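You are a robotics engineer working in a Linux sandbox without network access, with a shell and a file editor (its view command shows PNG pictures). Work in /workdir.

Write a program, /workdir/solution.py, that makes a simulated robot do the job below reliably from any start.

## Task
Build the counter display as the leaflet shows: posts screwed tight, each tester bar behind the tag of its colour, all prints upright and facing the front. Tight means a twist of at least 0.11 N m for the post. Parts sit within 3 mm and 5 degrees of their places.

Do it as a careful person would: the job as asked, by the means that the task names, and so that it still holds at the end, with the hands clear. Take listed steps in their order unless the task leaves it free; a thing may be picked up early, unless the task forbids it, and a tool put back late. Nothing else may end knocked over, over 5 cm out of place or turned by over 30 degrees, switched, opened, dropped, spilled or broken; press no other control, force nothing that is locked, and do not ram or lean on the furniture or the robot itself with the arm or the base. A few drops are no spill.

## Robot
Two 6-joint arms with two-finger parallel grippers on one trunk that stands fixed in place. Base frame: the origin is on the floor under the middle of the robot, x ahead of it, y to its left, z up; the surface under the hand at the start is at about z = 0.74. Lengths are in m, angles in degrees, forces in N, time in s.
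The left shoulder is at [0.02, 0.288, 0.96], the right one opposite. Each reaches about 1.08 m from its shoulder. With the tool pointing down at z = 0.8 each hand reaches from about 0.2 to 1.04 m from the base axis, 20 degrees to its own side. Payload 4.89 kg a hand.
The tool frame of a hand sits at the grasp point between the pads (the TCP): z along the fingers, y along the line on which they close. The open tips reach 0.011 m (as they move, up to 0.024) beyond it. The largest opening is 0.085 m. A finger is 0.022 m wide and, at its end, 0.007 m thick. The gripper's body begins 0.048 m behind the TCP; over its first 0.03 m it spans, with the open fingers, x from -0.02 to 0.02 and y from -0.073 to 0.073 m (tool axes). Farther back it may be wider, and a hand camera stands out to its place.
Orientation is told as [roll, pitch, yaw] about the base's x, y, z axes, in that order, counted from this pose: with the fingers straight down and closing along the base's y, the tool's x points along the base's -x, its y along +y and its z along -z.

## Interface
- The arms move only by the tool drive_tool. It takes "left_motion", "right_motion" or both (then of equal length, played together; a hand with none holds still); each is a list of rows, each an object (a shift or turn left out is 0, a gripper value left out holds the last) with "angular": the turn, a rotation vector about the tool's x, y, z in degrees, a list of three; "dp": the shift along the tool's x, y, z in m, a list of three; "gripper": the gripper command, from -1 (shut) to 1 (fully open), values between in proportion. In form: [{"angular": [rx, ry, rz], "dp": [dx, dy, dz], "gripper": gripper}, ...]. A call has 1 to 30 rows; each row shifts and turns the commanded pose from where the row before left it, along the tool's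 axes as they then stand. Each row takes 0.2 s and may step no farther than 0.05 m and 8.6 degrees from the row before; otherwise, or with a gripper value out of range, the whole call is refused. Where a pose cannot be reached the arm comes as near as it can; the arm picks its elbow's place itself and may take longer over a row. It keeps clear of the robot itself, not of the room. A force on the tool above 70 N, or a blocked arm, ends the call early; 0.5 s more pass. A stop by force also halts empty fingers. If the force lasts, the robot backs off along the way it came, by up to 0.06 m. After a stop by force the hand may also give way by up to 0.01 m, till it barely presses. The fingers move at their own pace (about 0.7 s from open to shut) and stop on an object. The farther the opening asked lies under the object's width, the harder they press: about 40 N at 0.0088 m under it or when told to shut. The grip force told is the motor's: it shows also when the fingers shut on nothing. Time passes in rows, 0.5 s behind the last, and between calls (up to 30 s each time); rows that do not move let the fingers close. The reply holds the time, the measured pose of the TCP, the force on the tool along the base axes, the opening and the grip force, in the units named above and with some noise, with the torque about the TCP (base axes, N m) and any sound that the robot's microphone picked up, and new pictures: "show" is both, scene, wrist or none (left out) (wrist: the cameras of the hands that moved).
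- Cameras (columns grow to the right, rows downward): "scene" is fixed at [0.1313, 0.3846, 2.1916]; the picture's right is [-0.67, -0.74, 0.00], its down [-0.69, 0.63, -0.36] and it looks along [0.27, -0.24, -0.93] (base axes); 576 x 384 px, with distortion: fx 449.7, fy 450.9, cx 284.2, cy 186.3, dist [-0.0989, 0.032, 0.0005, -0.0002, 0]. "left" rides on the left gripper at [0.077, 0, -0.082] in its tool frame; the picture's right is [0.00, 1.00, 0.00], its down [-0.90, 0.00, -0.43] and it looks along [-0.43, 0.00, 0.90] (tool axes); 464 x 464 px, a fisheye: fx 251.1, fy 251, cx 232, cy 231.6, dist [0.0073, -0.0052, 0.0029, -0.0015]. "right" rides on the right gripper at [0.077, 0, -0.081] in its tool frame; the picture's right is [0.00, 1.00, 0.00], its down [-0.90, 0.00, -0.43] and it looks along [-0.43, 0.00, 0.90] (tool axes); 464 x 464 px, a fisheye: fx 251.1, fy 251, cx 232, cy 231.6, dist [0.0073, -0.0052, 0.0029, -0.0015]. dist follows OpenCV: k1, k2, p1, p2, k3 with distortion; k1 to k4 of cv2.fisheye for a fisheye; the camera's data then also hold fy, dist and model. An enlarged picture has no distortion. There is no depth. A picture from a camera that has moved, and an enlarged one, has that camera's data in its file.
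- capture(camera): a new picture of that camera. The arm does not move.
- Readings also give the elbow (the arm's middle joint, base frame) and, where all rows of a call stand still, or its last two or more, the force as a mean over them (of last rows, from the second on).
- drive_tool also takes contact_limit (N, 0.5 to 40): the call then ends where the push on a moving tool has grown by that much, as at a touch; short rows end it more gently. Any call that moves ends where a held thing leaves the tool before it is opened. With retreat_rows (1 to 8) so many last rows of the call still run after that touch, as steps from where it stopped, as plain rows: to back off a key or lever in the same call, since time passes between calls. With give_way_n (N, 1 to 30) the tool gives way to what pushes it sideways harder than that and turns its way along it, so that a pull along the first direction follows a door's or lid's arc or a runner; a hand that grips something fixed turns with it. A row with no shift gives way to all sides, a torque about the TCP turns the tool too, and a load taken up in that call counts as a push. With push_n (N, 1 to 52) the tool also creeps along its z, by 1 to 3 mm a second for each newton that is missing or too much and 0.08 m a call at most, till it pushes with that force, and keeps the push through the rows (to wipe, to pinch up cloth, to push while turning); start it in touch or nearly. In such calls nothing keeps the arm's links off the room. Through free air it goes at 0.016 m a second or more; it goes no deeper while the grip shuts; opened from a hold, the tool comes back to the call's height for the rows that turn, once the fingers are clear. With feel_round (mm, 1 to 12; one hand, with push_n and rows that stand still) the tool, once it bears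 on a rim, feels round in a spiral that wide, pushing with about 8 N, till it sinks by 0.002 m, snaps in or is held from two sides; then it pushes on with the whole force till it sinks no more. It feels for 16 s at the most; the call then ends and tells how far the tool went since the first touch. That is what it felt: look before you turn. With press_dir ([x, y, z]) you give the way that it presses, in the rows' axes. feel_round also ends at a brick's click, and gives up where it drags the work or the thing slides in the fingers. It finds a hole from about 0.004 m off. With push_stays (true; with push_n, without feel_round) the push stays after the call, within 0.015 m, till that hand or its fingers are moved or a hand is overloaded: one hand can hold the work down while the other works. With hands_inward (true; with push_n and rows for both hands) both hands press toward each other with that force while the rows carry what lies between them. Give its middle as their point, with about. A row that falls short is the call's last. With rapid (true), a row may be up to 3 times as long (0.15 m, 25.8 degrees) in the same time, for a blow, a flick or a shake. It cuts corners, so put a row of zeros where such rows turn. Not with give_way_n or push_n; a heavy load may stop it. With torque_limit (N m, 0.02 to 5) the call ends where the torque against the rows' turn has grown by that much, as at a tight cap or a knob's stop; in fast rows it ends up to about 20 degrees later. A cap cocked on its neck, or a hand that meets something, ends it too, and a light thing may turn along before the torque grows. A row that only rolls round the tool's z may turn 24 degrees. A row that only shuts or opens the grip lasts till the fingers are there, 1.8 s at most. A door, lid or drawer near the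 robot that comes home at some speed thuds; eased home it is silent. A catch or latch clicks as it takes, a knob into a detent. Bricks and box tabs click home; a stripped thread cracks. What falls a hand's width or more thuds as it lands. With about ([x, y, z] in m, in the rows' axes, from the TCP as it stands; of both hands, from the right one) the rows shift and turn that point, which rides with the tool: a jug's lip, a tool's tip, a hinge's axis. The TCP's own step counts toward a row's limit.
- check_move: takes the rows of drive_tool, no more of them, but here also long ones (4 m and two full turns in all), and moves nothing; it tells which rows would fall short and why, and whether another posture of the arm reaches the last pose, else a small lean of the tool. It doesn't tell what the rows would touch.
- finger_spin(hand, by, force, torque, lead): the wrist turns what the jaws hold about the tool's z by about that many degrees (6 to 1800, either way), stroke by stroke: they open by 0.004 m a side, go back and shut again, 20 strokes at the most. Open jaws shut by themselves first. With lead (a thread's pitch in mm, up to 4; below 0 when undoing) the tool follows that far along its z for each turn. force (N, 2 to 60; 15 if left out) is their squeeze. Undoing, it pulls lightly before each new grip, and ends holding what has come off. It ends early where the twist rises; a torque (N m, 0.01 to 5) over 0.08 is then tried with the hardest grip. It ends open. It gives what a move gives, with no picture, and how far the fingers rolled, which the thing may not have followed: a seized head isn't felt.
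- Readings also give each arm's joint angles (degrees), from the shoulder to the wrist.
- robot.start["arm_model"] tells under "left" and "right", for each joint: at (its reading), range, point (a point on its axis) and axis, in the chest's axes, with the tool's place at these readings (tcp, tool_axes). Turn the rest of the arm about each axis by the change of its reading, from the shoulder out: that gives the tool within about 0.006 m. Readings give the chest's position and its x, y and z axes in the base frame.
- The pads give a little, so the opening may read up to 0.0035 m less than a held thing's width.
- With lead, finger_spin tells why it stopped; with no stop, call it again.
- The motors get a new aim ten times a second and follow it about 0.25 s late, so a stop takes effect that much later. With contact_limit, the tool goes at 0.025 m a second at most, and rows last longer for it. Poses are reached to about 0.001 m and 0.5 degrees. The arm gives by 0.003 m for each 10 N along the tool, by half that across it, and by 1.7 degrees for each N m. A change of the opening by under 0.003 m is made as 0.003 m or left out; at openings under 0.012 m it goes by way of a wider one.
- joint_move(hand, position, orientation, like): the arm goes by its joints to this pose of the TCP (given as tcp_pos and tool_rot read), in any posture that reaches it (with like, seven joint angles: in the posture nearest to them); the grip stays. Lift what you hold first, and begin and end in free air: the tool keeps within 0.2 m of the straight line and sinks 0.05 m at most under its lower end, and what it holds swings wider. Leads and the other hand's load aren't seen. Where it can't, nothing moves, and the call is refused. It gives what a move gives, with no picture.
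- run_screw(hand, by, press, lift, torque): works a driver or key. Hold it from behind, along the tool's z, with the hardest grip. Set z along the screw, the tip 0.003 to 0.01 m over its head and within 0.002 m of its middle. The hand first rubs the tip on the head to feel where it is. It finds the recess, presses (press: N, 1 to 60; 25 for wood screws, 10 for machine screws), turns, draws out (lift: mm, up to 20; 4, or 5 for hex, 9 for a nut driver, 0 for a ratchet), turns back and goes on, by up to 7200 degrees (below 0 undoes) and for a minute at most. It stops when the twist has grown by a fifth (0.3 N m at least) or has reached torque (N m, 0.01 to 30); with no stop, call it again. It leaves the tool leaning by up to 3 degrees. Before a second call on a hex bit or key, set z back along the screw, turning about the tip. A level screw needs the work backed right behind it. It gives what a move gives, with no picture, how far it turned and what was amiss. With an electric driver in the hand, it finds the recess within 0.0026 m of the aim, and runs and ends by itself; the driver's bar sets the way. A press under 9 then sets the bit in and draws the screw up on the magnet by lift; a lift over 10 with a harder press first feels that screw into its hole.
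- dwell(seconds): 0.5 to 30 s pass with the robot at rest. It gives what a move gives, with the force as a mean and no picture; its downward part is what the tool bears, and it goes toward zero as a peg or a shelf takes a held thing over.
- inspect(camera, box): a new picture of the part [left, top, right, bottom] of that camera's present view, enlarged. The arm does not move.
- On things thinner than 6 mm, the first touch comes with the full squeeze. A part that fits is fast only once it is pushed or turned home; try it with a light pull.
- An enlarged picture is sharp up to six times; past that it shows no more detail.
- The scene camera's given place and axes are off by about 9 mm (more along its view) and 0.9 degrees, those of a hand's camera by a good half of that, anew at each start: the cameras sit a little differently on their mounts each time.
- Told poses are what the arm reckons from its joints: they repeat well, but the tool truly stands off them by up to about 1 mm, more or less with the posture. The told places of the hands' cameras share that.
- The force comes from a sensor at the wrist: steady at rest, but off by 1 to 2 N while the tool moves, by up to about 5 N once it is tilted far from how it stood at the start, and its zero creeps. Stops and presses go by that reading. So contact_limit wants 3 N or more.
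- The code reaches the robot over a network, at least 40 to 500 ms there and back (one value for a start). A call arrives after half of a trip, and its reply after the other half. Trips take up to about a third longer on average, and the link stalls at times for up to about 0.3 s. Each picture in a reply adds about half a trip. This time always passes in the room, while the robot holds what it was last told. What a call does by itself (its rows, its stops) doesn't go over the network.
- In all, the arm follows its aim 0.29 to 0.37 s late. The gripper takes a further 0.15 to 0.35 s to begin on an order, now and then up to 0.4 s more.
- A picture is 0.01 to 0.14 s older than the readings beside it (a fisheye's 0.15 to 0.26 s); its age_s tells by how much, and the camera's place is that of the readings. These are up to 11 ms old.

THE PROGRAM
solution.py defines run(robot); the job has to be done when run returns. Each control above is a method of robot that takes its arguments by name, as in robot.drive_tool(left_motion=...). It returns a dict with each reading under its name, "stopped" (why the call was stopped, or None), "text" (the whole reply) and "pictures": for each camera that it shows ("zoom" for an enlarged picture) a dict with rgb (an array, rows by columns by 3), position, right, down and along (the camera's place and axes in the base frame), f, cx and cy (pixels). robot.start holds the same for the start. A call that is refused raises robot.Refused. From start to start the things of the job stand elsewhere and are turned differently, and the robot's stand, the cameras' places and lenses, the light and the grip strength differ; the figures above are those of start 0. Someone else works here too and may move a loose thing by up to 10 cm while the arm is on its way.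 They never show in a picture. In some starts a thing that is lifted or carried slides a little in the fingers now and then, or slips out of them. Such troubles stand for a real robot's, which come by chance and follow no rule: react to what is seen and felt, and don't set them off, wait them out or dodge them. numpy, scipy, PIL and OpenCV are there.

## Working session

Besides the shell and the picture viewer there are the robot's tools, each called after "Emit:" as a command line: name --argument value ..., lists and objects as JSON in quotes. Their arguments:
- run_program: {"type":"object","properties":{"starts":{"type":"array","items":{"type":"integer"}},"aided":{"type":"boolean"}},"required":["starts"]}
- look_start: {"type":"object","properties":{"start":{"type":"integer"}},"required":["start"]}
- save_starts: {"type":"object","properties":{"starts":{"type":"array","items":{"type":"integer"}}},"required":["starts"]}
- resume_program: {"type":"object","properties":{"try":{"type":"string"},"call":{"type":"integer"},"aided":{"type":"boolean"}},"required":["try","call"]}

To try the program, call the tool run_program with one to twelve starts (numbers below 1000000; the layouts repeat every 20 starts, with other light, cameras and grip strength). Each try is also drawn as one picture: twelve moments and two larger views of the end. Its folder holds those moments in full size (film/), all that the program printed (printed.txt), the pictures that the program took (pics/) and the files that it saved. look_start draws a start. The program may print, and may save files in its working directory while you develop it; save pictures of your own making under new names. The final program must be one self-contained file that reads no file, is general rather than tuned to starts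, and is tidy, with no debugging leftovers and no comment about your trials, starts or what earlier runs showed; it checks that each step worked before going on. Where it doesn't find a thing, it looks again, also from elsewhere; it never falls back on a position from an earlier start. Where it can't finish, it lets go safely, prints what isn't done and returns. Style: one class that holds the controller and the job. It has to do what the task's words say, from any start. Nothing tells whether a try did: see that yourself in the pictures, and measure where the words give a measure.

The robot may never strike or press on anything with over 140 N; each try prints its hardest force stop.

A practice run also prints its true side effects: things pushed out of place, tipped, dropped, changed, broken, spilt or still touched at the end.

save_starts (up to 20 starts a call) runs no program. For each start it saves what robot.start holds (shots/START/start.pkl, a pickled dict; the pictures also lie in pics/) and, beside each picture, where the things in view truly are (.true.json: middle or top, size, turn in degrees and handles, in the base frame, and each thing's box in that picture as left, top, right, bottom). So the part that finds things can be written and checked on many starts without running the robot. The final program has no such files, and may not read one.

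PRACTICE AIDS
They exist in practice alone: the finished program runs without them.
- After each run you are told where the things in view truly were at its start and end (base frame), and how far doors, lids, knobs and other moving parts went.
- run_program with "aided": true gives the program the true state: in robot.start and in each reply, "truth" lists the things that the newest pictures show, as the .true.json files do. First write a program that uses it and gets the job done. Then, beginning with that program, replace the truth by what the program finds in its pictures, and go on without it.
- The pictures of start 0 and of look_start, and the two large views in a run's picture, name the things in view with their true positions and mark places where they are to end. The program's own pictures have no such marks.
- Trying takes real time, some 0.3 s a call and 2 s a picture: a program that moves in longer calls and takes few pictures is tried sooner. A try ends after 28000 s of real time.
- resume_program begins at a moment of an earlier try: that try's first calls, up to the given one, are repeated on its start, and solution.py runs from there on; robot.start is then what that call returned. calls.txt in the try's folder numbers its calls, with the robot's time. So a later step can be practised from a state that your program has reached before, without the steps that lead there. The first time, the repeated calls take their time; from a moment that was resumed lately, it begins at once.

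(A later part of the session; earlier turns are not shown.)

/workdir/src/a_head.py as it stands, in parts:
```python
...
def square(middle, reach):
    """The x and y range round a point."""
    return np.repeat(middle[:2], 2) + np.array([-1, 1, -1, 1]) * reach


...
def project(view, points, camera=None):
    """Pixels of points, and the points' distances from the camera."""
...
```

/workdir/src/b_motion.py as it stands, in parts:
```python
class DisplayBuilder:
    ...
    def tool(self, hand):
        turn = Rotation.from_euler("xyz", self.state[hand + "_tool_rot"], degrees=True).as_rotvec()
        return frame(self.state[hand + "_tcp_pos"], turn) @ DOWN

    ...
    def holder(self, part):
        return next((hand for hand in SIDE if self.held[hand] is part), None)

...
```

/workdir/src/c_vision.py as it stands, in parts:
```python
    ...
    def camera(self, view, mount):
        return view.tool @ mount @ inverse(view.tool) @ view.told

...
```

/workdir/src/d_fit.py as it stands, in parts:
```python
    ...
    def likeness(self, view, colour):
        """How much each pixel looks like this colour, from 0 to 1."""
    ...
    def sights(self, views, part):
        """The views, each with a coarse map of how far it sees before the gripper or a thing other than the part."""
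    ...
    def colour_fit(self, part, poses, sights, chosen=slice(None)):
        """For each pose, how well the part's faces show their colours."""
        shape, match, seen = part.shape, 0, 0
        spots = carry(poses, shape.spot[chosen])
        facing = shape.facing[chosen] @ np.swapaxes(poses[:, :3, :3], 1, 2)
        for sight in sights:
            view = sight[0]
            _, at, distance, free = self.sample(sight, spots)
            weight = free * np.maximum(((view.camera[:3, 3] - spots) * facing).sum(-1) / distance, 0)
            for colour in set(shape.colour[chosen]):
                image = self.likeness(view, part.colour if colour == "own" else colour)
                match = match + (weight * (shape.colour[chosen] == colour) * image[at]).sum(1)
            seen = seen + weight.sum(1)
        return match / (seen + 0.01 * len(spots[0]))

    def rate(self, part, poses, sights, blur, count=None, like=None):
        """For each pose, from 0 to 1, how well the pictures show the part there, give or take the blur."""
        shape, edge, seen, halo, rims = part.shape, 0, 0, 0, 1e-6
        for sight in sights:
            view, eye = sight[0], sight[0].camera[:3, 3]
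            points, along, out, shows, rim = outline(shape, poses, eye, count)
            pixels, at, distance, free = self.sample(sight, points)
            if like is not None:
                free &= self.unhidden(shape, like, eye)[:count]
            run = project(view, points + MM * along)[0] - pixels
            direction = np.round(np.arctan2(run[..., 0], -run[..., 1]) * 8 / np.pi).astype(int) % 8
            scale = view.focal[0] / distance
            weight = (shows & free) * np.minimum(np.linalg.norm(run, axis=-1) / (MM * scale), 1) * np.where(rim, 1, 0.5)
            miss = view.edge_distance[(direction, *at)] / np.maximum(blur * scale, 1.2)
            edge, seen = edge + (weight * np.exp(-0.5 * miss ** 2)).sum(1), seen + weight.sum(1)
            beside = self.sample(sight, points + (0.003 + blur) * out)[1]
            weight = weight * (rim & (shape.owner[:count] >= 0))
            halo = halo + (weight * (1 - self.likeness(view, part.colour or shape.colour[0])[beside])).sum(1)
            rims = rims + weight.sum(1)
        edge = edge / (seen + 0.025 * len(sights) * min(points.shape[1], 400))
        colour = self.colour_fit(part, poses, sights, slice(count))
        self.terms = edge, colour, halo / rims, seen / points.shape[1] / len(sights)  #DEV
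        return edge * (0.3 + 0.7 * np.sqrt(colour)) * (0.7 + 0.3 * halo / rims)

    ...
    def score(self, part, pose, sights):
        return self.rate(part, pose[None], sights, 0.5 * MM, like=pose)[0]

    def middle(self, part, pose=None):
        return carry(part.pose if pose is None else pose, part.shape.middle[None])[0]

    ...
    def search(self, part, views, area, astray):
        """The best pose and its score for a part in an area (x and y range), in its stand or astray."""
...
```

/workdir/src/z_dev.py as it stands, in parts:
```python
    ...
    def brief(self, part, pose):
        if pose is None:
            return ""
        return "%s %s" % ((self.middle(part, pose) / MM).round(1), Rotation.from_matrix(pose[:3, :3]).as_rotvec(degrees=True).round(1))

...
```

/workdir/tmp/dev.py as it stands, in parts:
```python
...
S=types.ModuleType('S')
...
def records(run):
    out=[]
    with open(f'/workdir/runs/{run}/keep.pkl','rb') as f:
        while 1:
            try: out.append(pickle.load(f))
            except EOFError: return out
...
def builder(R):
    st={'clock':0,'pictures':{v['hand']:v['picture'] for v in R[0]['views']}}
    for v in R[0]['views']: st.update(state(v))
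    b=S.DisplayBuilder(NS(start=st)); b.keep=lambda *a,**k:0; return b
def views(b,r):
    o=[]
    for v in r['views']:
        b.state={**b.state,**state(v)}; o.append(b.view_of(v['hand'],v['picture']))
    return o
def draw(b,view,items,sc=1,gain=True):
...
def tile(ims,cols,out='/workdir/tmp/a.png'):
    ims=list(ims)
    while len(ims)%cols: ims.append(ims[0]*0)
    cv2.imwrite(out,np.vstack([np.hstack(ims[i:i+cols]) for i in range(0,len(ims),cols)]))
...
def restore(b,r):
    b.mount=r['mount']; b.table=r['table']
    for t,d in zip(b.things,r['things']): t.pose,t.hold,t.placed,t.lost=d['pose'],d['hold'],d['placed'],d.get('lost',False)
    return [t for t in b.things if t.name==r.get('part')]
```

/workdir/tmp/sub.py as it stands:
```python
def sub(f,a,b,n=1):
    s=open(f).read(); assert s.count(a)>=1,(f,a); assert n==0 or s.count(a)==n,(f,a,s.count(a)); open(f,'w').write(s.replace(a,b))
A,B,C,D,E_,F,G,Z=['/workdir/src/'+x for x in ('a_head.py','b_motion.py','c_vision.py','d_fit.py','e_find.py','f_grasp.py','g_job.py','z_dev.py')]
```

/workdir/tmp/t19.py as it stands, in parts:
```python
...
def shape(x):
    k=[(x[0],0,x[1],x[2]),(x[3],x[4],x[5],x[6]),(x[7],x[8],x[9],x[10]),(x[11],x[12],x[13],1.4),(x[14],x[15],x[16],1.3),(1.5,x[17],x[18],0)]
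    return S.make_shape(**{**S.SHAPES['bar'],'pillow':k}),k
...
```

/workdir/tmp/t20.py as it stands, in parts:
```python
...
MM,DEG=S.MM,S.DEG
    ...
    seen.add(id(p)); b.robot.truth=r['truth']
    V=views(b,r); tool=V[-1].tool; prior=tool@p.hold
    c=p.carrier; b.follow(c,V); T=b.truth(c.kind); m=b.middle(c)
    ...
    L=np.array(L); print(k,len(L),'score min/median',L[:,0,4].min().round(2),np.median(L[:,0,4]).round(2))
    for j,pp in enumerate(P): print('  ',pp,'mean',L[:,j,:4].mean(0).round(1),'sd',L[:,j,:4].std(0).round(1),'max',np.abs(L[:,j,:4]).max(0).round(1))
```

```bash
cd /workdir/tmp; python - <<'E'
from sub import *
sub(D,'''        for sight in sights:
            view, eye = sight[0], sight[0].camera[:3, 3]
            points, along, out, shows, rim''','''        # Of a held part, the edges that run from pad to pad tell most about where it has slid.
        telling = 1 + 3 * np.abs(shape.along[:count] @ part.hold[1, :3]) if self.holder(part) else 1
        for sight in sights:
            view, eye = sight[0], sight[0].camera[:3, 3]
            points, along, out, shows, rim''')
sub(D,'''            weight = (shows & free) * np.minimum(np.linalg.norm(run, axis=-1) / (MM * scale), 1) * np.where(rim, 1, 0.5)
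''','''            weight = (shows & free) * np.minimum(np.linalg.norm(run, axis=-1) / (MM * scale), 1)
            weight *= np.where(rim, 1, 0.5) * telling
''')
sub('t20.py',"    V=views(b,r);","    b.held={'left':p,'right':None}; V=views(b,r);")
sub('t20.py',"for j,pp in enumerate(P): print(","for j,pp in enumerate(P):\n      if j!=1: print(")
E
(OMP_NUM_THREADS=1 python t20.py bar,header > o1.txt & OMP_NUM_THREADS=1 python t20.py tag,cheek > o2.txt; wait); cat o1.txt o2.txt
cat > t15.py <<'E'
from dev import *
ims=[]
for run,name in (('021_start64','header'),('021_start63','header'),('021_start63','cheek')):
    R=records(run); b=builder(R)
    r=[r for r in R if r['name']=='hover' and r['part']==name][0]
    p=restore(b,r)[0]; V=views(b,r)
    ims+=[draw(b,v,[(p,v.tool@p.hold)]) for v in V]
tile(ims[::2]+ims[1::2],3)
E
python t15.py
```

```text
bar 16 score min/median 0.37 0.49
   (0, 0, 0) mean [-0.2  0.  -0.5 -0.2] sd [0.4 0.9 0.7 0.5] max [1.2 2.6 1.8 1.4]
   (0, 8, 0) mean [-0.3  0.  -0.3 -0.2] sd [0.4 0.9 0.9 0.5] max [1.2 2.6 1.9 1.4]
   (2.5, 0, 0) mean [-0.1  0.3 -0.6 -0.3] sd [0.4 1.4 1.2 0.9] max [1.1 3.9 4.1 2. ]
   (-2.5, 0, 0) mean [-0.4 -0.2 -0.7 -0.4] sd [0.6 1.1 1.  0.6] max [1.7 2.6 2.6 1.6]
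   (0, 0, 5) mean [-0.3  0.2 -0.6 -0.5] sd [0.5 1.5 1.2 2.1] max [1.8 4.5 3.5 5.4]
   (0, 0, -5) mean [-0.2  0.4 -2.1  0.3] sd [0.7 2.9 1.8 3.9] max [1.6 5.8 5.  5.5]
header 4 score min/median 0.42 0.45
   (0, 0, 0) mean [-1.   0.2  1.7 -0. ] sd [0.1 1.1 2.6 0.4] max [1.2 1.9 5.5 0.6]
   (0, 8, 0) mean [-1.1  0.3  5.   1.6] sd [0.3 1.1 2.5 1.9] max [1.4 2.  7.8 4.8]
   (2.5, 0, 0) mean [-1.   0.2  1.7  0. ] sd [0.1 1.1 2.7 0.4] max [1.2 1.9 5.7 0.6]
   (-2.5, 0, 0) mean [-1.1 -0.2  0.3  0.1] sd [0.1 1.4 3.1 0.4] max [1.3 2.  5.3 0.5]
   (0, 0, 5) mean [-1.1 -3.8  3.  -2.2] sd [0.2 5.1 2.6 2.9] max [1.4 9.1 7.5 5.4]
   (0, 0, -5) mean [-1.3 -0.5  5.9  4.7] sd [0.3 1.2 3.5 0.1] max [1.8 1.8 9.5 4.9]
cheek 10 score min/median 0.42 0.6
   (0, 0, 0) mean [ 0.1 -0.2  1.6  0. ] sd [1.1 0.4 4.3 0.3] max [2.1 0.9 7.6 0.6]
   (0, 8, 0) mean [ 0.1 -0.2  2.8  0. ] sd [1.1 0.4 2.9 0.3] max [1.6 0.9 7.2 0.8]
   (2.5, 0, 0) mean [ 0.  -0.2  1.8  0. ] sd [1.1 0.4 3.6 0.2] max [1.9 0.8 7.6 0.4]
   (-2.5, 0, 0) mean [-0.2 -0.2  1.3  0.1] sd [0.9 0.4 4.5 0.4] max [1.7 0.9 7.5 0.7]
   (0, 0, 5) mean [-1.5 -0.2  0.8  0.1] sd [1.6 0.4 4.2 0.3] max [5.  0.9 7.9 0.6]
   (0, 0, -5) mean [ 0.9 -0.3  2.1 -0.2] sd [1.5 0.5 4.3 0.2] max [3.  1.1 8.9 0.8]
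tag 18 score min/median 0.44 0.54
   (0, 0, 0) mean [ 0.1  0.9 -1.3  0.6] sd [0.4 0.6 0.5 0.4] max [1.  2.5 3.2 1.2]
   (0, 8, 0) mean [ 0.1  0.4 -0.5  0.6] sd [0.5 1.1 2.7 1. ] max [ 1.   3.4 10.3  3.9]
   (2.5, 0, 0) mean [ 0.1  0.9 -1.4  0.5] sd [0.5 0.7 0.6 0.6] max [1.  2.6 3.5 1.2]
   (-2.5, 0, 0) mean [ 0.1  0.3 -2.2  0.4] sd [0.5 1.7 2.8 0.6] max [ 1.6  6.  12.6  1.1]
   (0, 0, 5) mean [ 0.1 -0.1 -2.4 -0.2] sd [0.6 2.4 2.9 2.5] max [ 1.7  7.1 11.4  5.6]
   (0, 0, -5) mean [ 0.1  1.1 -1.5  1.3] sd [0.4 1.  0.8 2. ] max [0.9 4.4 4.4 6.8]
```

View /workdir/tmp/a.png

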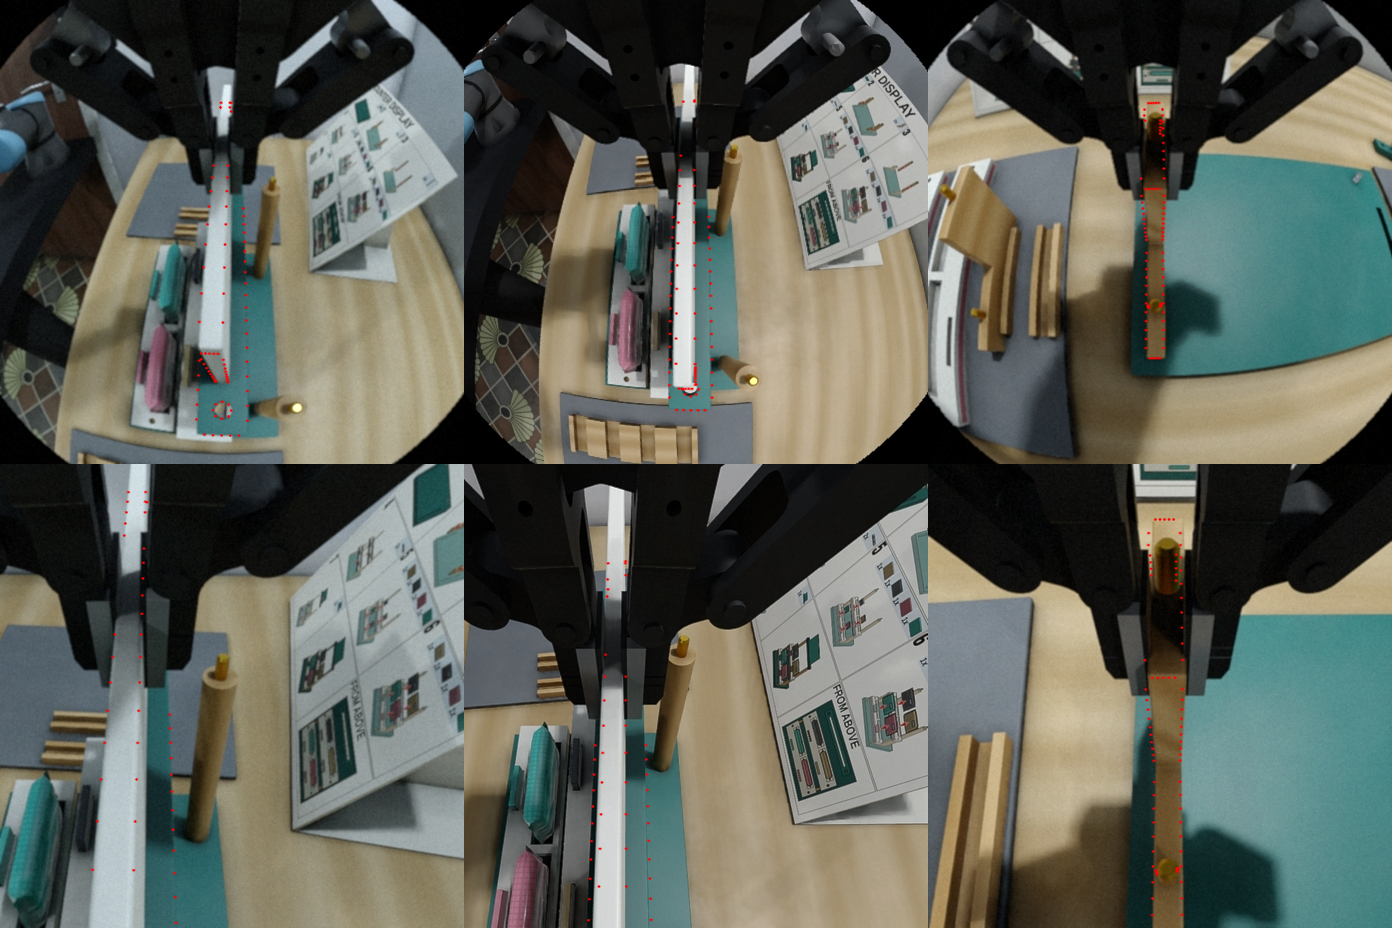

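```bash
cd /workdir/tmp; python - <<'E'
from sub import *
sub(D,'''        # Of a held part, the edges that run from pad to pad tell most about where it has slid.
        telling = 1 + 3 * np.abs(shape.along[:count] @ part.hold[1, :3]) if self.holder(part) else 1
''','')
sub(D,' * telling\n','\n')
E
cat > t15.py <<'E'
from dev import *
ims=[]
for run,true,false in (('021_start62',(.545,-.374),(.518,-.217)),('021_start64',(.443,-.376),(.4103,-.227)),('021_start66',(.445,-.268),(.422,-.110))):
    R=records(run); b=builder(R)
    r=[r for r in R if r['name']=='over'][1]; restore(b,r); V=views(b,r); p=b.things[9]
    for xy,ast in ((true,False),(false,True)):
        pose,sc=b.search(p,V,S.square(np.array(xy),.015),ast); b.score(p,pose,b.sights(V,p)); print(run,'%.2f'%sc,np.ravel(b.terms),b.brief(p,pose))
        for v in V[:2]:
            u=S.project(v,b.middle(p,pose))[0].astype(int); im=draw(b,v,[(p,pose)],4)[::-1,::-1]; L=cv2.resize(np.uint8(b.likeness(v,'charcoal')*255),None,fx=4,fy=4)
            c=lambda a:cv2.getRectSubPix(np.ascontiguousarray(a),(230,230),tuple(map(float,u*4)))
            ims+=[c(im)]+([np.dstack([c(L)]*3)] if v is V[0] else [])
    for q in b.things[7:15]:
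        pose,sc=b.search(q,V,r['area'],False); b.score(q,pose,b.sights(V,q)); print('   ',q.name,'%.2f'%sc,np.ravel(b.terms))
tile(ims,6)
E
python t15.py
```

```text
Traceback (most recent call last):
  File "/workdir/tmp/t15.py", line 7, in <module>
    pose,sc=b.search(p,V,S.square(np.array(xy),.015),ast); b.score(p,pose,b.sights(V,p)); print(run,'%.2f'%sc,np.ravel(b.terms),b.brief(p,pose))
                                                           ~~~~~~~^^^^^^^^^^^^^^^^^^^^^^
  File "all", line 784, in score
TypeError: 'NoneType' object is not subscriptable
```

View /workdir/tmp/a.png

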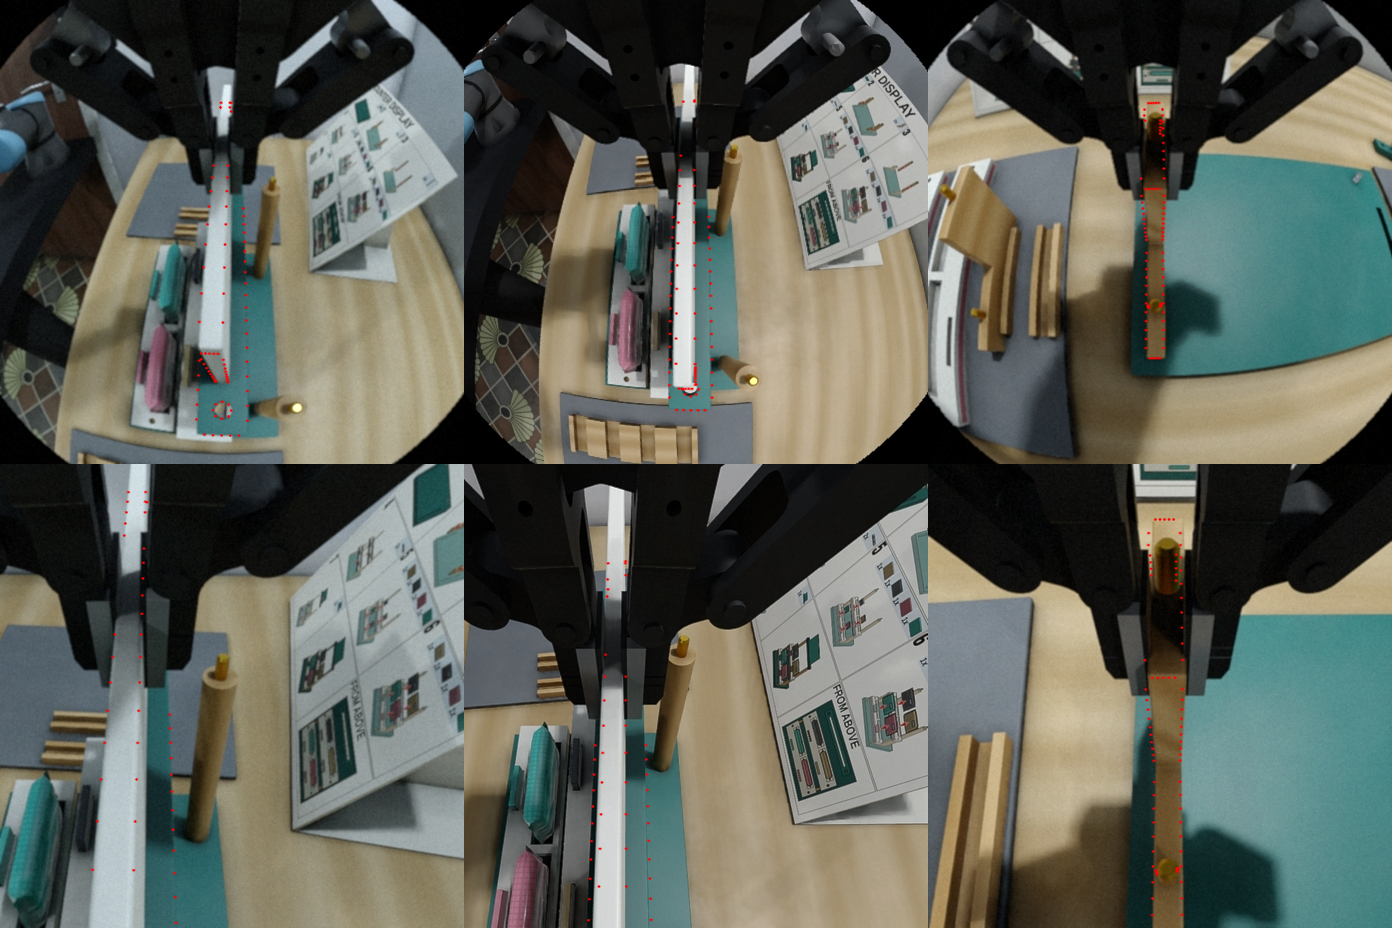

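```bash
cd /workdir; ls; wc -l src/*; cat src/a_head.py
```

```text
pics
runs
shots
solution.py
src
start0
tmp
  369 src/a_head.py
  178 src/b_motion.py
   82 src/c_vision.py
   16 src/collect.py
  269 src/d_fit.py
  136 src/e_find.py
  188 src/f_grasp.py
  172 src/g_job.py
    4 src/y_tail.py
   41 src/z_dev.py
 1455 total
"""Builds the counter display: cheeks, posts, shelves, tags, tester bars and header.

Parts are found by fitting their shapes to the hand cameras' pictures. A pose is a 4 x 4
matrix in the robot's base frame. A part's own frame has its origin under its middle, x to
the back of the finished display, y to the left and z up. Shapes are given in millimetres.
"""
import itertools
from types import SimpleNamespace as Record

import cv2
import numpy as np
from scipy.spatial.transform import Rotation

MM = 0.001
DEG = np.pi / 180
X, Y, Z = np.eye(3)
SIDE = {"left": 1, "right": -1}
OTHER = {"left": "right", "right": "left"}
DOWN = np.diag([-1.0, 1.0, -1.0, 1.0])
LENS = np.array([0.077, 0.0, -0.082])
HUB = {"left": np.array([0.06, 0.42, 0.96]), "right": np.array([0.06, -0.42, 0.96])}
PARKING = {"left": (0.38, 0.36, 1.1), "right": (0.38, -0.45, 1.1)}

# A colour is a stretch in (log red/green, log blue/green), a slack round it and a range of
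# log brightness, all counted from the table's wood.
COLOURS = {
    "teal": ((-0.38, 0.21), (-1.3, 0.17), 0.08, -2.0, 0.1),
    "white": ((-0.11, 0.19), (-0.14, 0.25), 0.05, -0.15, 1.0),
    "wood": ((0.06, -0.12), (0.35, -0.5), 0.08, -1.8, -0.25),
    "mint": ((-0.5, 0.18), (-1.1, 0.2), 0.09, -0.9, 0.3),
    "rose": ((0.1, 0.3), (0.3, 0.38), 0.07, -1.1, 0.2),
    "oat": ((-0.05, 0.04), (-0.03, -0.04), 0.05, -0.7, 0.3),
    "charcoal": ((-0.13, 0.24), (-0.18, 0.33), 0.05, -2.5, -0.55),
}

# blocks: x, y and z range, rounding, colour.  rods: x, y, z range, radius, colour.
# pockets: x and y range, z.  holes: x, y, z, radius.  marks: x, y and z range, colour.
# pillow: x, y, z and rounding along one long edge of a pack, from its middle to its fin.
SHAPES = {
    "base": dict(
        blocks=[(-104, 104, -155, 155, 0, 18, 0, "teal")],
        rods=[(82, y, 18, 31, 4, None) for y in (110, -110)],
        pockets=[(-88.5, 44.5, y - 5.5, y + 5.5, 18) for y in (136, -136)]),
    "cheek": dict(
        blocks=[(4, 66, -5, 5, 0, 88, 0.6, "wood"), (-66, 4, -5, 5, 0, 28, 0.6, "wood")],
        rods=[(36, 0, 88, 101, 3.5, None), (-36, 0, 28, 41, 3.5, None)]),
    "post": dict(rods=[(0, 0, 0, 190, 11, "wood"), (0, 0, 190, 205, 3.5, None)]),
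    "shelf": dict(
        blocks=[(-28, 28, -146, 146, 0, 18, 0, "white")],
        pockets=[(-0.4, 22.2, y - 59.4, y + 59.4, 18) for y in (64, -64)]
        + [(-23.5, -16.7, y - 23.5, y + 23.5, 18) for y in (64, -64)],
        holes=[(0, y, 18, 3.9) for y in (136, -136)],
        marks=[(-29, -27, -146, 146, 0, 18, None)]),
    "tag": dict(blocks=[(-3, 3, -23, 23, 0, 27, 0.6, "own")], marks=[(-4, 4, -24, 24, 0, 14, None)]),
    "bar": dict(
        blocks=[(-10.5, 10.5, -41, 41, 0, 61, 8, None), (-0.4, 0.4, -57.3, 57.3, 0, 61, 0, None)],
        pillow=[(10, 0, 60.5, 5.6), (10, 35.6, 58.8, 3.9), (9.7, 41.4, 57.4, 5), (8, 47.1, 58.7, 1.4),
                (3.9, 50, 58.6, 1.3), (1.5, 52.3, 59, 0)],
        marks=[(-11, 11, -40, 40, 46, 62, "own"), (-1, 1, -58, 58, -1, 60, None)]),
    "header": dict(
        blocks=[(-13, 13, -124, 124, 0, 12, 0, "teal"), (-3, 3, -95, 95, 12, 91, 0, "teal")],
        holes=[(0, y, 12, 4.7) for y in (110, -110)],
        marks=[(-2.9, 4, -96, 96, 13, 92, "white")]),
}

# The leaflet's order: kind, colour, index of the part that carries it (0 is the base), place on that.
LEAFLET = [
    ("cheek", None, 0, (-22, 136, 6)), ("cheek", None, 0, (-22, -136, 6)),
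    ("post", None, 0, (82, 110, 18)), ("post", None, 0, (82, -110, 18)),
    ("shelf", None, 0, (-58, 0, 34)), ("shelf", None, 0, (14, 0, 94)),
    ("tag", "mint", 5, (-20.1, 64, 7)), ("tag", "rose", 5, (-20.1, -64, 7)),
    ("tag", "charcoal", 6, (-20.1, 64, 7)), ("tag", "oat", 6, (-20.1, -64, 7)),
    ("bar", "mint", 5, (10.9, 64, 6)), ("bar", "rose", 5, (10.9, -64, 6)),
    ("bar", "charcoal", 6, (10.9, 64, 6)), ("bar", "oat", 6, (10.9, -64, 6)),
    ("header", None, 0, (82, 0, 208)),
]
THREAD = 6 * MM
TWIST = 0.17

# How deep a part goes into its seat, and its play there in x and y.
FITS = {"cheek": (12, 0.6, 0.6), "post": (7, 0.8, 0.8), "shelf": (14, 1.2, 1.2),
        "tag": (11, 0.4, 0.5), "bar": (12, 0.8, 1.8), "header": (15, 1.8, 1.8)}

# Ways to take a part, the best first: closing axis, width, point for the pads to cover.
GRASPS = {
    "cheek": [(Y, 10, (22, 0, 72)), (X, 62, (35, 0, 55))],
    "post": [(Y, 22, (0, 0, 162)), (Y, 22, (0, 0, 100))],
    "shelf": [(X, 56, (0, y, 11)) for y in (0, 45, -45)] + [(Z, 18, (x, 0, 9)) for x in (20, -20)],
    "tag": [(X, 6, (0, 0, 22.5)), (Y, 46, (0, 0, 12))],
    "bar": [(X, 21, (0, 0, 52))] + [(Z, 61, (0, y, 30.5)) for y in (28, -28)],
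    "header": [(X, 6, (0, y, 70)) for y in (0, 55, -55)] + [(Z, 12, (x, 0, 6)) for x in (9, -9)],
}

# How a part that doesn't stand upright may lie, as turns in degrees.
LYING = {"base": [], "cheek": [90 * X, -90 * X], "post": [90 * X], "shelf": [90 * Y, -90 * Y, 180 * Y],
         "tag": [90 * Y], "bar": [90 * Y], "header": [97 * Y, -97 * Y]}

# Stretches of the table round the base (x and y range) and the parts that are sought there first.
ZONES = [((-250, 150, 160, 560), ("shelf", "cheek")), ((-230, 100, -500, -170), ("post", "bar", "tag")),
         ((0, 350, -500, -100), ("header",)), ((-330, -110, -220, 220), ()), ((110, 330, -200, 160), ())]

# Spaces round the base that the hands keep out of: the wall, the leaflet and the shop's stock.
KEEP_OUT = [(-900, 900, 620, 900, 0, 1500), (165, 600, 80, 620, 0, 280), (-300, 600, -900, -520, 0, 90)]

# Scores of a fit: worth a closer look, enough to follow a known part, to accept a find, beyond doubt.
MAYBE, SEEN, FOUND, SURE = 0.25, 0.33, 0.44, 0.55
STANDOFF = 0.07


#DEV{
class Spy:
    def __init__(self, robot):
        self.inner, self.truth = robot, {}

    def __getattr__(self, name):
        call = getattr(self.inner, name)
        if name not in ("capture", "inspect"):
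            return call

        def wrapped(**k):
            reply = call(**k)
            self.truth = reply.get("truth") or (self.truth if name == "inspect" else [])
            return reply
        return wrapped


#DEV}
def frame(shift=(0, 0, 0), turn=(0, 0, 0)):
    """The pose, or stack of poses, with this position and rotation vector."""
    shift, turn = np.broadcast_arrays(np.asarray(shift, float), np.asarray(turn, float))
    pose = np.tile(np.eye(4), shift.shape[:-1] + (1, 1))
    rotation = Rotation.from_rotvec(turn.reshape(-1, 3).copy()).as_matrix()
    pose[..., :3, :3] = rotation.reshape(shift.shape + (3,))
    pose[..., :3, 3] = shift
    return pose


def from_axes(x, y, z, origin=(0, 0, 0)):
    pose = np.eye(4)
    pose[:3] = np.column_stack([x, y, z, origin])
    return pose


def inverse(pose):
    return np.linalg.inv(pose)


def carry(pose, points):
    """Points (..., n, 3) moved by poses (..., 4, 4)."""
    return points @ np.swapaxes(pose[..., :3, :3], -1, -2) + pose[..., None, :3, 3]


def unit(vectors):
    return vectors / (np.linalg.norm(vectors, axis=-1, keepdims=True) + 1e-12)


def difference(start, end):
    """The shift and the turn, in base axes, that lead from one pose to another."""
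    turn = Rotation.from_matrix(end[:3, :3] @ start[:3, :3].T).as_rotvec()
    return end[:3, 3] - start[:3, 3], turn


def between(start, end, shares):
    """Poses at these shares of the straight way from one pose to another."""
    shift, turn = difference(start, end)
    shares = np.asarray(shares, float)[..., None]
    poses = frame(turn=shares * turn) @ start
    poses[..., :3, 3] = start[:3, 3] + shares * shift
    return poses


def square(middle, reach):
    """The x and y range round a point."""
    return np.repeat(middle[:2], 2) + np.array([-1, 1, -1, 1]) * reach


def boxes_of(ranges, scale=MM):
    """Boxes (pose of the middle, half sizes) for rows of x, y and z ranges."""
    ranges = np.array(ranges, float).reshape(-1, 3, 2) * scale
    return frame(ranges.mean(2)), np.abs(ranges[..., 1] - ranges[..., 0]) / 2


def joined(groups):
    return tuple(np.concatenate(column) for column in zip(*groups))


def box_gaps(poses, half, others, other_half):
    """Least gap between each of the boxes (..., n) and any of the other boxes (m)."""
    flat = poses.reshape(-1, 4, 4)
    half = np.broadcast_to(half, poses.shape[:-2] + (3,)).reshape(-1, 3)
    back = inverse(others)
    middles = carry(back, flat[:, :3, 3])
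    rough = np.linalg.norm(np.maximum(np.abs(middles) - other_half[:, None], 0), axis=2)
    j, i = np.nonzero(rough - np.linalg.norm(half, axis=1) < 0.03)
    own = np.swapaxes(back[j, :3, :3] @ flat[i, :3, :3], 1, 2)
    crossed = np.cross(np.eye(3)[:, None], own[:, None]).reshape(-1, 9, 3) + 1e-7 * Z
    axes = np.concatenate([np.broadcast_to(np.eye(3), own.shape), own, unit(crossed)], 1)
    apart = (np.abs(axes @ middles[j, i][..., None]) - np.abs(axes) @ other_half[j][..., None]
             - np.abs(axes @ np.swapaxes(own, 1, 2)) @ half[i][..., None])
    gaps = np.full(len(flat), 0.03)
    np.minimum.at(gaps, i, apart[..., 0].max(1, initial=-1))
    return gaps.reshape(poses.shape[:-2])


def ray_box(origins, rays, pose, half):
    """How far the rays run till they meet the box; infinite where they miss it."""
    start = (origins - pose[:3, 3]) @ pose[:3, :3]
    rays = rays @ pose[:3, :3] + 1e-12
    low, high = (-half - start) / rays, (half - start) / rays
    enter, leave = np.minimum(low, high).max(-1), np.maximum(low, high).min(-1)
    return np.where((enter < leave) & (leave > 0), enter, np.inf)


def fingertip(width):
    """How far the fingertips reach beyond the TCP at this opening."""
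    return np.sqrt(0.0575 ** 2 - (width / 2 - 0.0055) ** 2) - 0.033


def gripper_boxes(width):
    """The gripper in its tool frame; the last box is its camera."""
    pad, tip = width / 2 / MM, fingertip(width) / MM
    knuckle, wide = pad + 31, 62 + 0.28 * pad
    finger = [(11, pad, pad + 7.5, tip - 6, tip), (11, pad, pad + 14.5, tip - 43, tip - 6),
              (14, pad + 2, knuckle, tip - 53, tip - 43),
              (15, pad + 2, (knuckle + wide) / 2, tip - 72, tip - 53),
              (19, 10, wide, -78 - 0.4 * pad, tip - 72)]
    return boxes_of([(-x, x, s * a, s * b, c, d) for x, a, b, c, d in finger for s in (1, -1)]
                    + [(-20, 20, -38, 38, -100, -48), (-36, 36, -36, 36, -200, -95),
                       (-58, -30, -18, 18, -125, -84), (66, 100, -20, 20, -118, -80)])


def make_shape(blocks=(), rods=(), pockets=(), holes=(), pillow=(), marks=()):
    """Samples of a shape's edges and coloured faces, and the boxes that it fills."""
    edges, skin = [], []
    ranges = [b[:6] for b in blocks] + [(x - r, x + r, y - r, y + r, a, b) for x, y, a, b, r, _ in rods]
    limits = np.array(ranges, float).reshape(-1, 3, 2)
    pitch = max(np.ptp(limits) / 30, 2.5)

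    def spaced(start, end, least=5):
        count = max(least, int(np.linalg.norm(end - start) / pitch))
        return start + (np.arange(count)[:, None] + 1) / (count + 1) * (end - start)

    def buried(point, own):
        inside = ((point > limits[..., 0]) & (point < limits[..., 1])).all(1)
        return np.delete(inside, own).any()

    def line(start, end, first, second, radius=0, own=-1):
        for point in spaced(start, end):
            rim = point + radius * unit(first + second)
            if own < 0 or not any(buried(rim + s * (first - second), own) for s in (1, -1)):
                edges.append((point, unit(end - start), first, second, radius, own))

    def around(count):
        return [np.cos(a) * X + np.sin(a) * Y for a in np.arange(count) * 2 * np.pi / count]

    def paint(point, normal, colour, own):
        for mark in marks:
            if (mark[0:6:2] <= point).all() and (point <= mark[1:6:2]).all():
                colour = mark[6]
        if colour and not buried(point + normal, own):
            skin.append((point, normal, colour))

    for own, (*_, radius, colour) in enumerate(blocks):
        middle, half = limits[own].mean(1), np.ptp(limits[own], axis=1) / 2
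        for (a, b, c), s in itertools.product([(X, Y, Z), (Y, Z, X), (Z, X, Y)], (1, -1)):
            for t in (1, -1) if colour else ():
                corner, run = middle + (s * a + t * b) * (half - radius), c * (half - radius)
                line(corner - run, corner + run, s * a, t * b, radius, own)
            inner = np.maximum(half - radius, half / 2)
            for u, v in itertools.product(spaced(-b * inner, b * inner, 1), spaced(-c * inner, c * inner, 1)):
                paint(middle + s * a * half + u + v, s * a, colour, own)
    for own, (x, y, low, high, radius, colour) in enumerate(rods, len(blocks)):
        foot, head = np.array([x, y, low], float), np.array([x, y, high], float)
        for out in around(4):
            line(foot, head, out, np.cross(Z, out), radius, own)
        for out in around(20 if colour else 0):
            edges += [(end + radius * out, np.cross(Z, out), up, out, 0, own) for end, up in ((foot, -Z), (head, Z))]
            for point in spaced(foot, head)[::3]:
                paint(point + radius * out, out, colour, own)
    for x0, x1, y0, y1, z in pockets:
        corners = np.array([(x0, y0, z), (x1, y0, z), (x1, y1, z), (x0, y1, z)], float)
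        for start, end in zip(corners, np.roll(corners, -1, 0)):
            line(start, end, Z, np.cross(Z, unit(end - start)))
    for sx, sy, sz in itertools.product((1, -1), repeat=3) if pillow else ():
        middle = limits[0].mean(1)
        knots = (np.array(pillow)[:, :3] - middle) * (sx, sy, sz) + middle
        for start, end, (*_, radius) in zip(knots, knots[1:], pillow):
            along = unit(end - start)
            out, up = unit(np.cross(along, Z)) * sx * sy, unit(np.cross(X, along)) * sy * sz
            edges += [(point - radius * (out + up), along, up, out, radius, int(radius < 2))
                      for point in spaced(start, end, 3)]
            if start[1] and sz > 0:
                edges += [(point - 2 * out, Z, before, out, 2, 1)
                          for point in spaced(start * (1, 1, 0) + 6 * Z, start - 6 * Z)[::2]]
            before = out
        fin = middle + sy * limits[1, 1, 1] * Y
        edges += [(fin + (sx + 2) * sz * z * Z, Z, unit(X + 0.1 * sy * Y), unit(0.1 * sy * Y - X), 0, 1) for z in (6, 9)]
    for x, y, z, radius in holes:
        edges += [((x, y, z) + radius * out, np.cross(Z, out), Z, -out, 0, -1) for out in around(8)]

    return packed(edges, skin, limits)


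def packed(edges, skin, limits):
    """A shape in metres, its samples shuffled so that any first few stand for the whole."""
    order = np.random.default_rng(0).permutation
    point, along, first, second, radius, owner = map(np.array, zip(*[edges[i] for i in order(len(edges))]))
    spot, facing, colour = map(np.array, zip(*[skin[i] for i in order(len(skin))[:120]]))
    corners = np.array(list(itertools.chain(*[itertools.product(*limit) for limit in limits]))) * MM
    return Record(point=point * MM, along=along, first=first, second=second, radius=radius * MM, owner=owner,
                  spot=spot * MM, facing=facing, colour=colour, boxes=boxes_of(limits), corners=corners,
                  middle=(corners.min(0) + corners.max(0)) / 2, size=np.linalg.norm(np.ptp(corners, axis=0)),
                  edges=edges, skin=skin, limits=limits)


def assemble(pieces):
    """One shape out of several, each with its shift, without the samples that lie under another piece."""
    edges, skin, limits = [], [], []
    for shape, shift in pieces:
        edges += [(point + shift, *rest, own + len(limits) * (own >= 0)) for point, *rest, own in shape.edges]
        skin += [(point + shift, *rest) for point, *rest in shape.skin]
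        limits += list(shape.limits + np.array(shift)[:, None])
    low, high = np.array(limits).transpose(2, 0, 1)

    def covered(point):
        return ((low[:, :2] < point[:2]).all(1) & (point[:2] < high[:, :2]).all(1) & (point[2] < low[:, 2] + 13)).any()

    return packed([edge for edge in edges if not covered(edge[0] + (edge[4] + 1) * (edge[2] + edge[3]))],
                  [spot for spot in skin if spot[1][2] > 0 and not covered(spot[0] + Z)], np.array(limits))


def make_grasps(shape, ways):
    """Tool poses in the part's frame, from all sides and to several depths, with their widths and costs."""
    grasps = []
    for rank, (axis, width, anchor) in enumerate(ways):
        alongs = carry(frame(turn=np.arange(0, 360, 15)[:, None] * DEG * axis), np.roll(axis, 1)[None])[:, 0]
        poses, half = gripper_boxes((width + 3) * MM)
        for along, past, closing in itertools.product(alongs, (8, 4.5, 1.5), (axis, -axis)):
            origin = np.multiply(anchor, MM) + (past * MM - fingertip(width * MM)) * along
            tool = from_axes(np.cross(closing, along), closing, along, origin)
            if box_gaps(tool @ poses, half, *shape.boxes).min() > MM:
                grasps.append(Record(tool=tool, width=width * MM, cost=min(rank, 1) + (8 - past) * 0.12))
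    return grasps


def project(view, points, camera=None):
    """Pixels of points, and the points' distances from the camera."""
    camera = view.camera if camera is None else camera
    local = (points - camera[:3, 3]) @ camera[:3, :3]
    across = np.hypot(local[..., 0], local[..., 1]) + 1e-9
    if view.lens is None:
        scale = 1 / np.maximum(local[..., 2], 1e-3)
    else:
        angle = np.arctan2(across, local[..., 2])
        scale = angle * np.polyval(view.lens, angle * angle) / across
    return local[..., :2] * scale[..., None] * view.focal + view.centre, np.hypot(across, local[..., 2])


def outline(shape, poses, eye, count=None):
    """Where the shape's edges lie as seen from the eye, which show, and which are its silhouette."""
    point, first, second, radius = (a[:count] for a in (shape.point, shape.first, shape.second, shape.radius))
    eyes = np.einsum("...ji,...j->...i", poses[..., :3, :3], eye - poses[..., :3, 3])
    a = eyes @ first.T - (point * first).sum(1) - radius / 2
    b = eyes @ second.T - (point * second).sum(1) - radius / 2
    rim = (a > 0) != (b > 0)
    out = unit(np.where(rim, np.abs(b), 1)[..., None] * first + np.where(rim, np.abs(a), 1)[..., None] * second)
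    back = np.swapaxes(poses[..., :3, :3], -1, -2)
    shows = rim | ((a > 0) & (radius < 1.5 * MM))
    return carry(poses, point + radius[:, None] * out), shape.along[:count] @ back, out @ back, shows, rim
```

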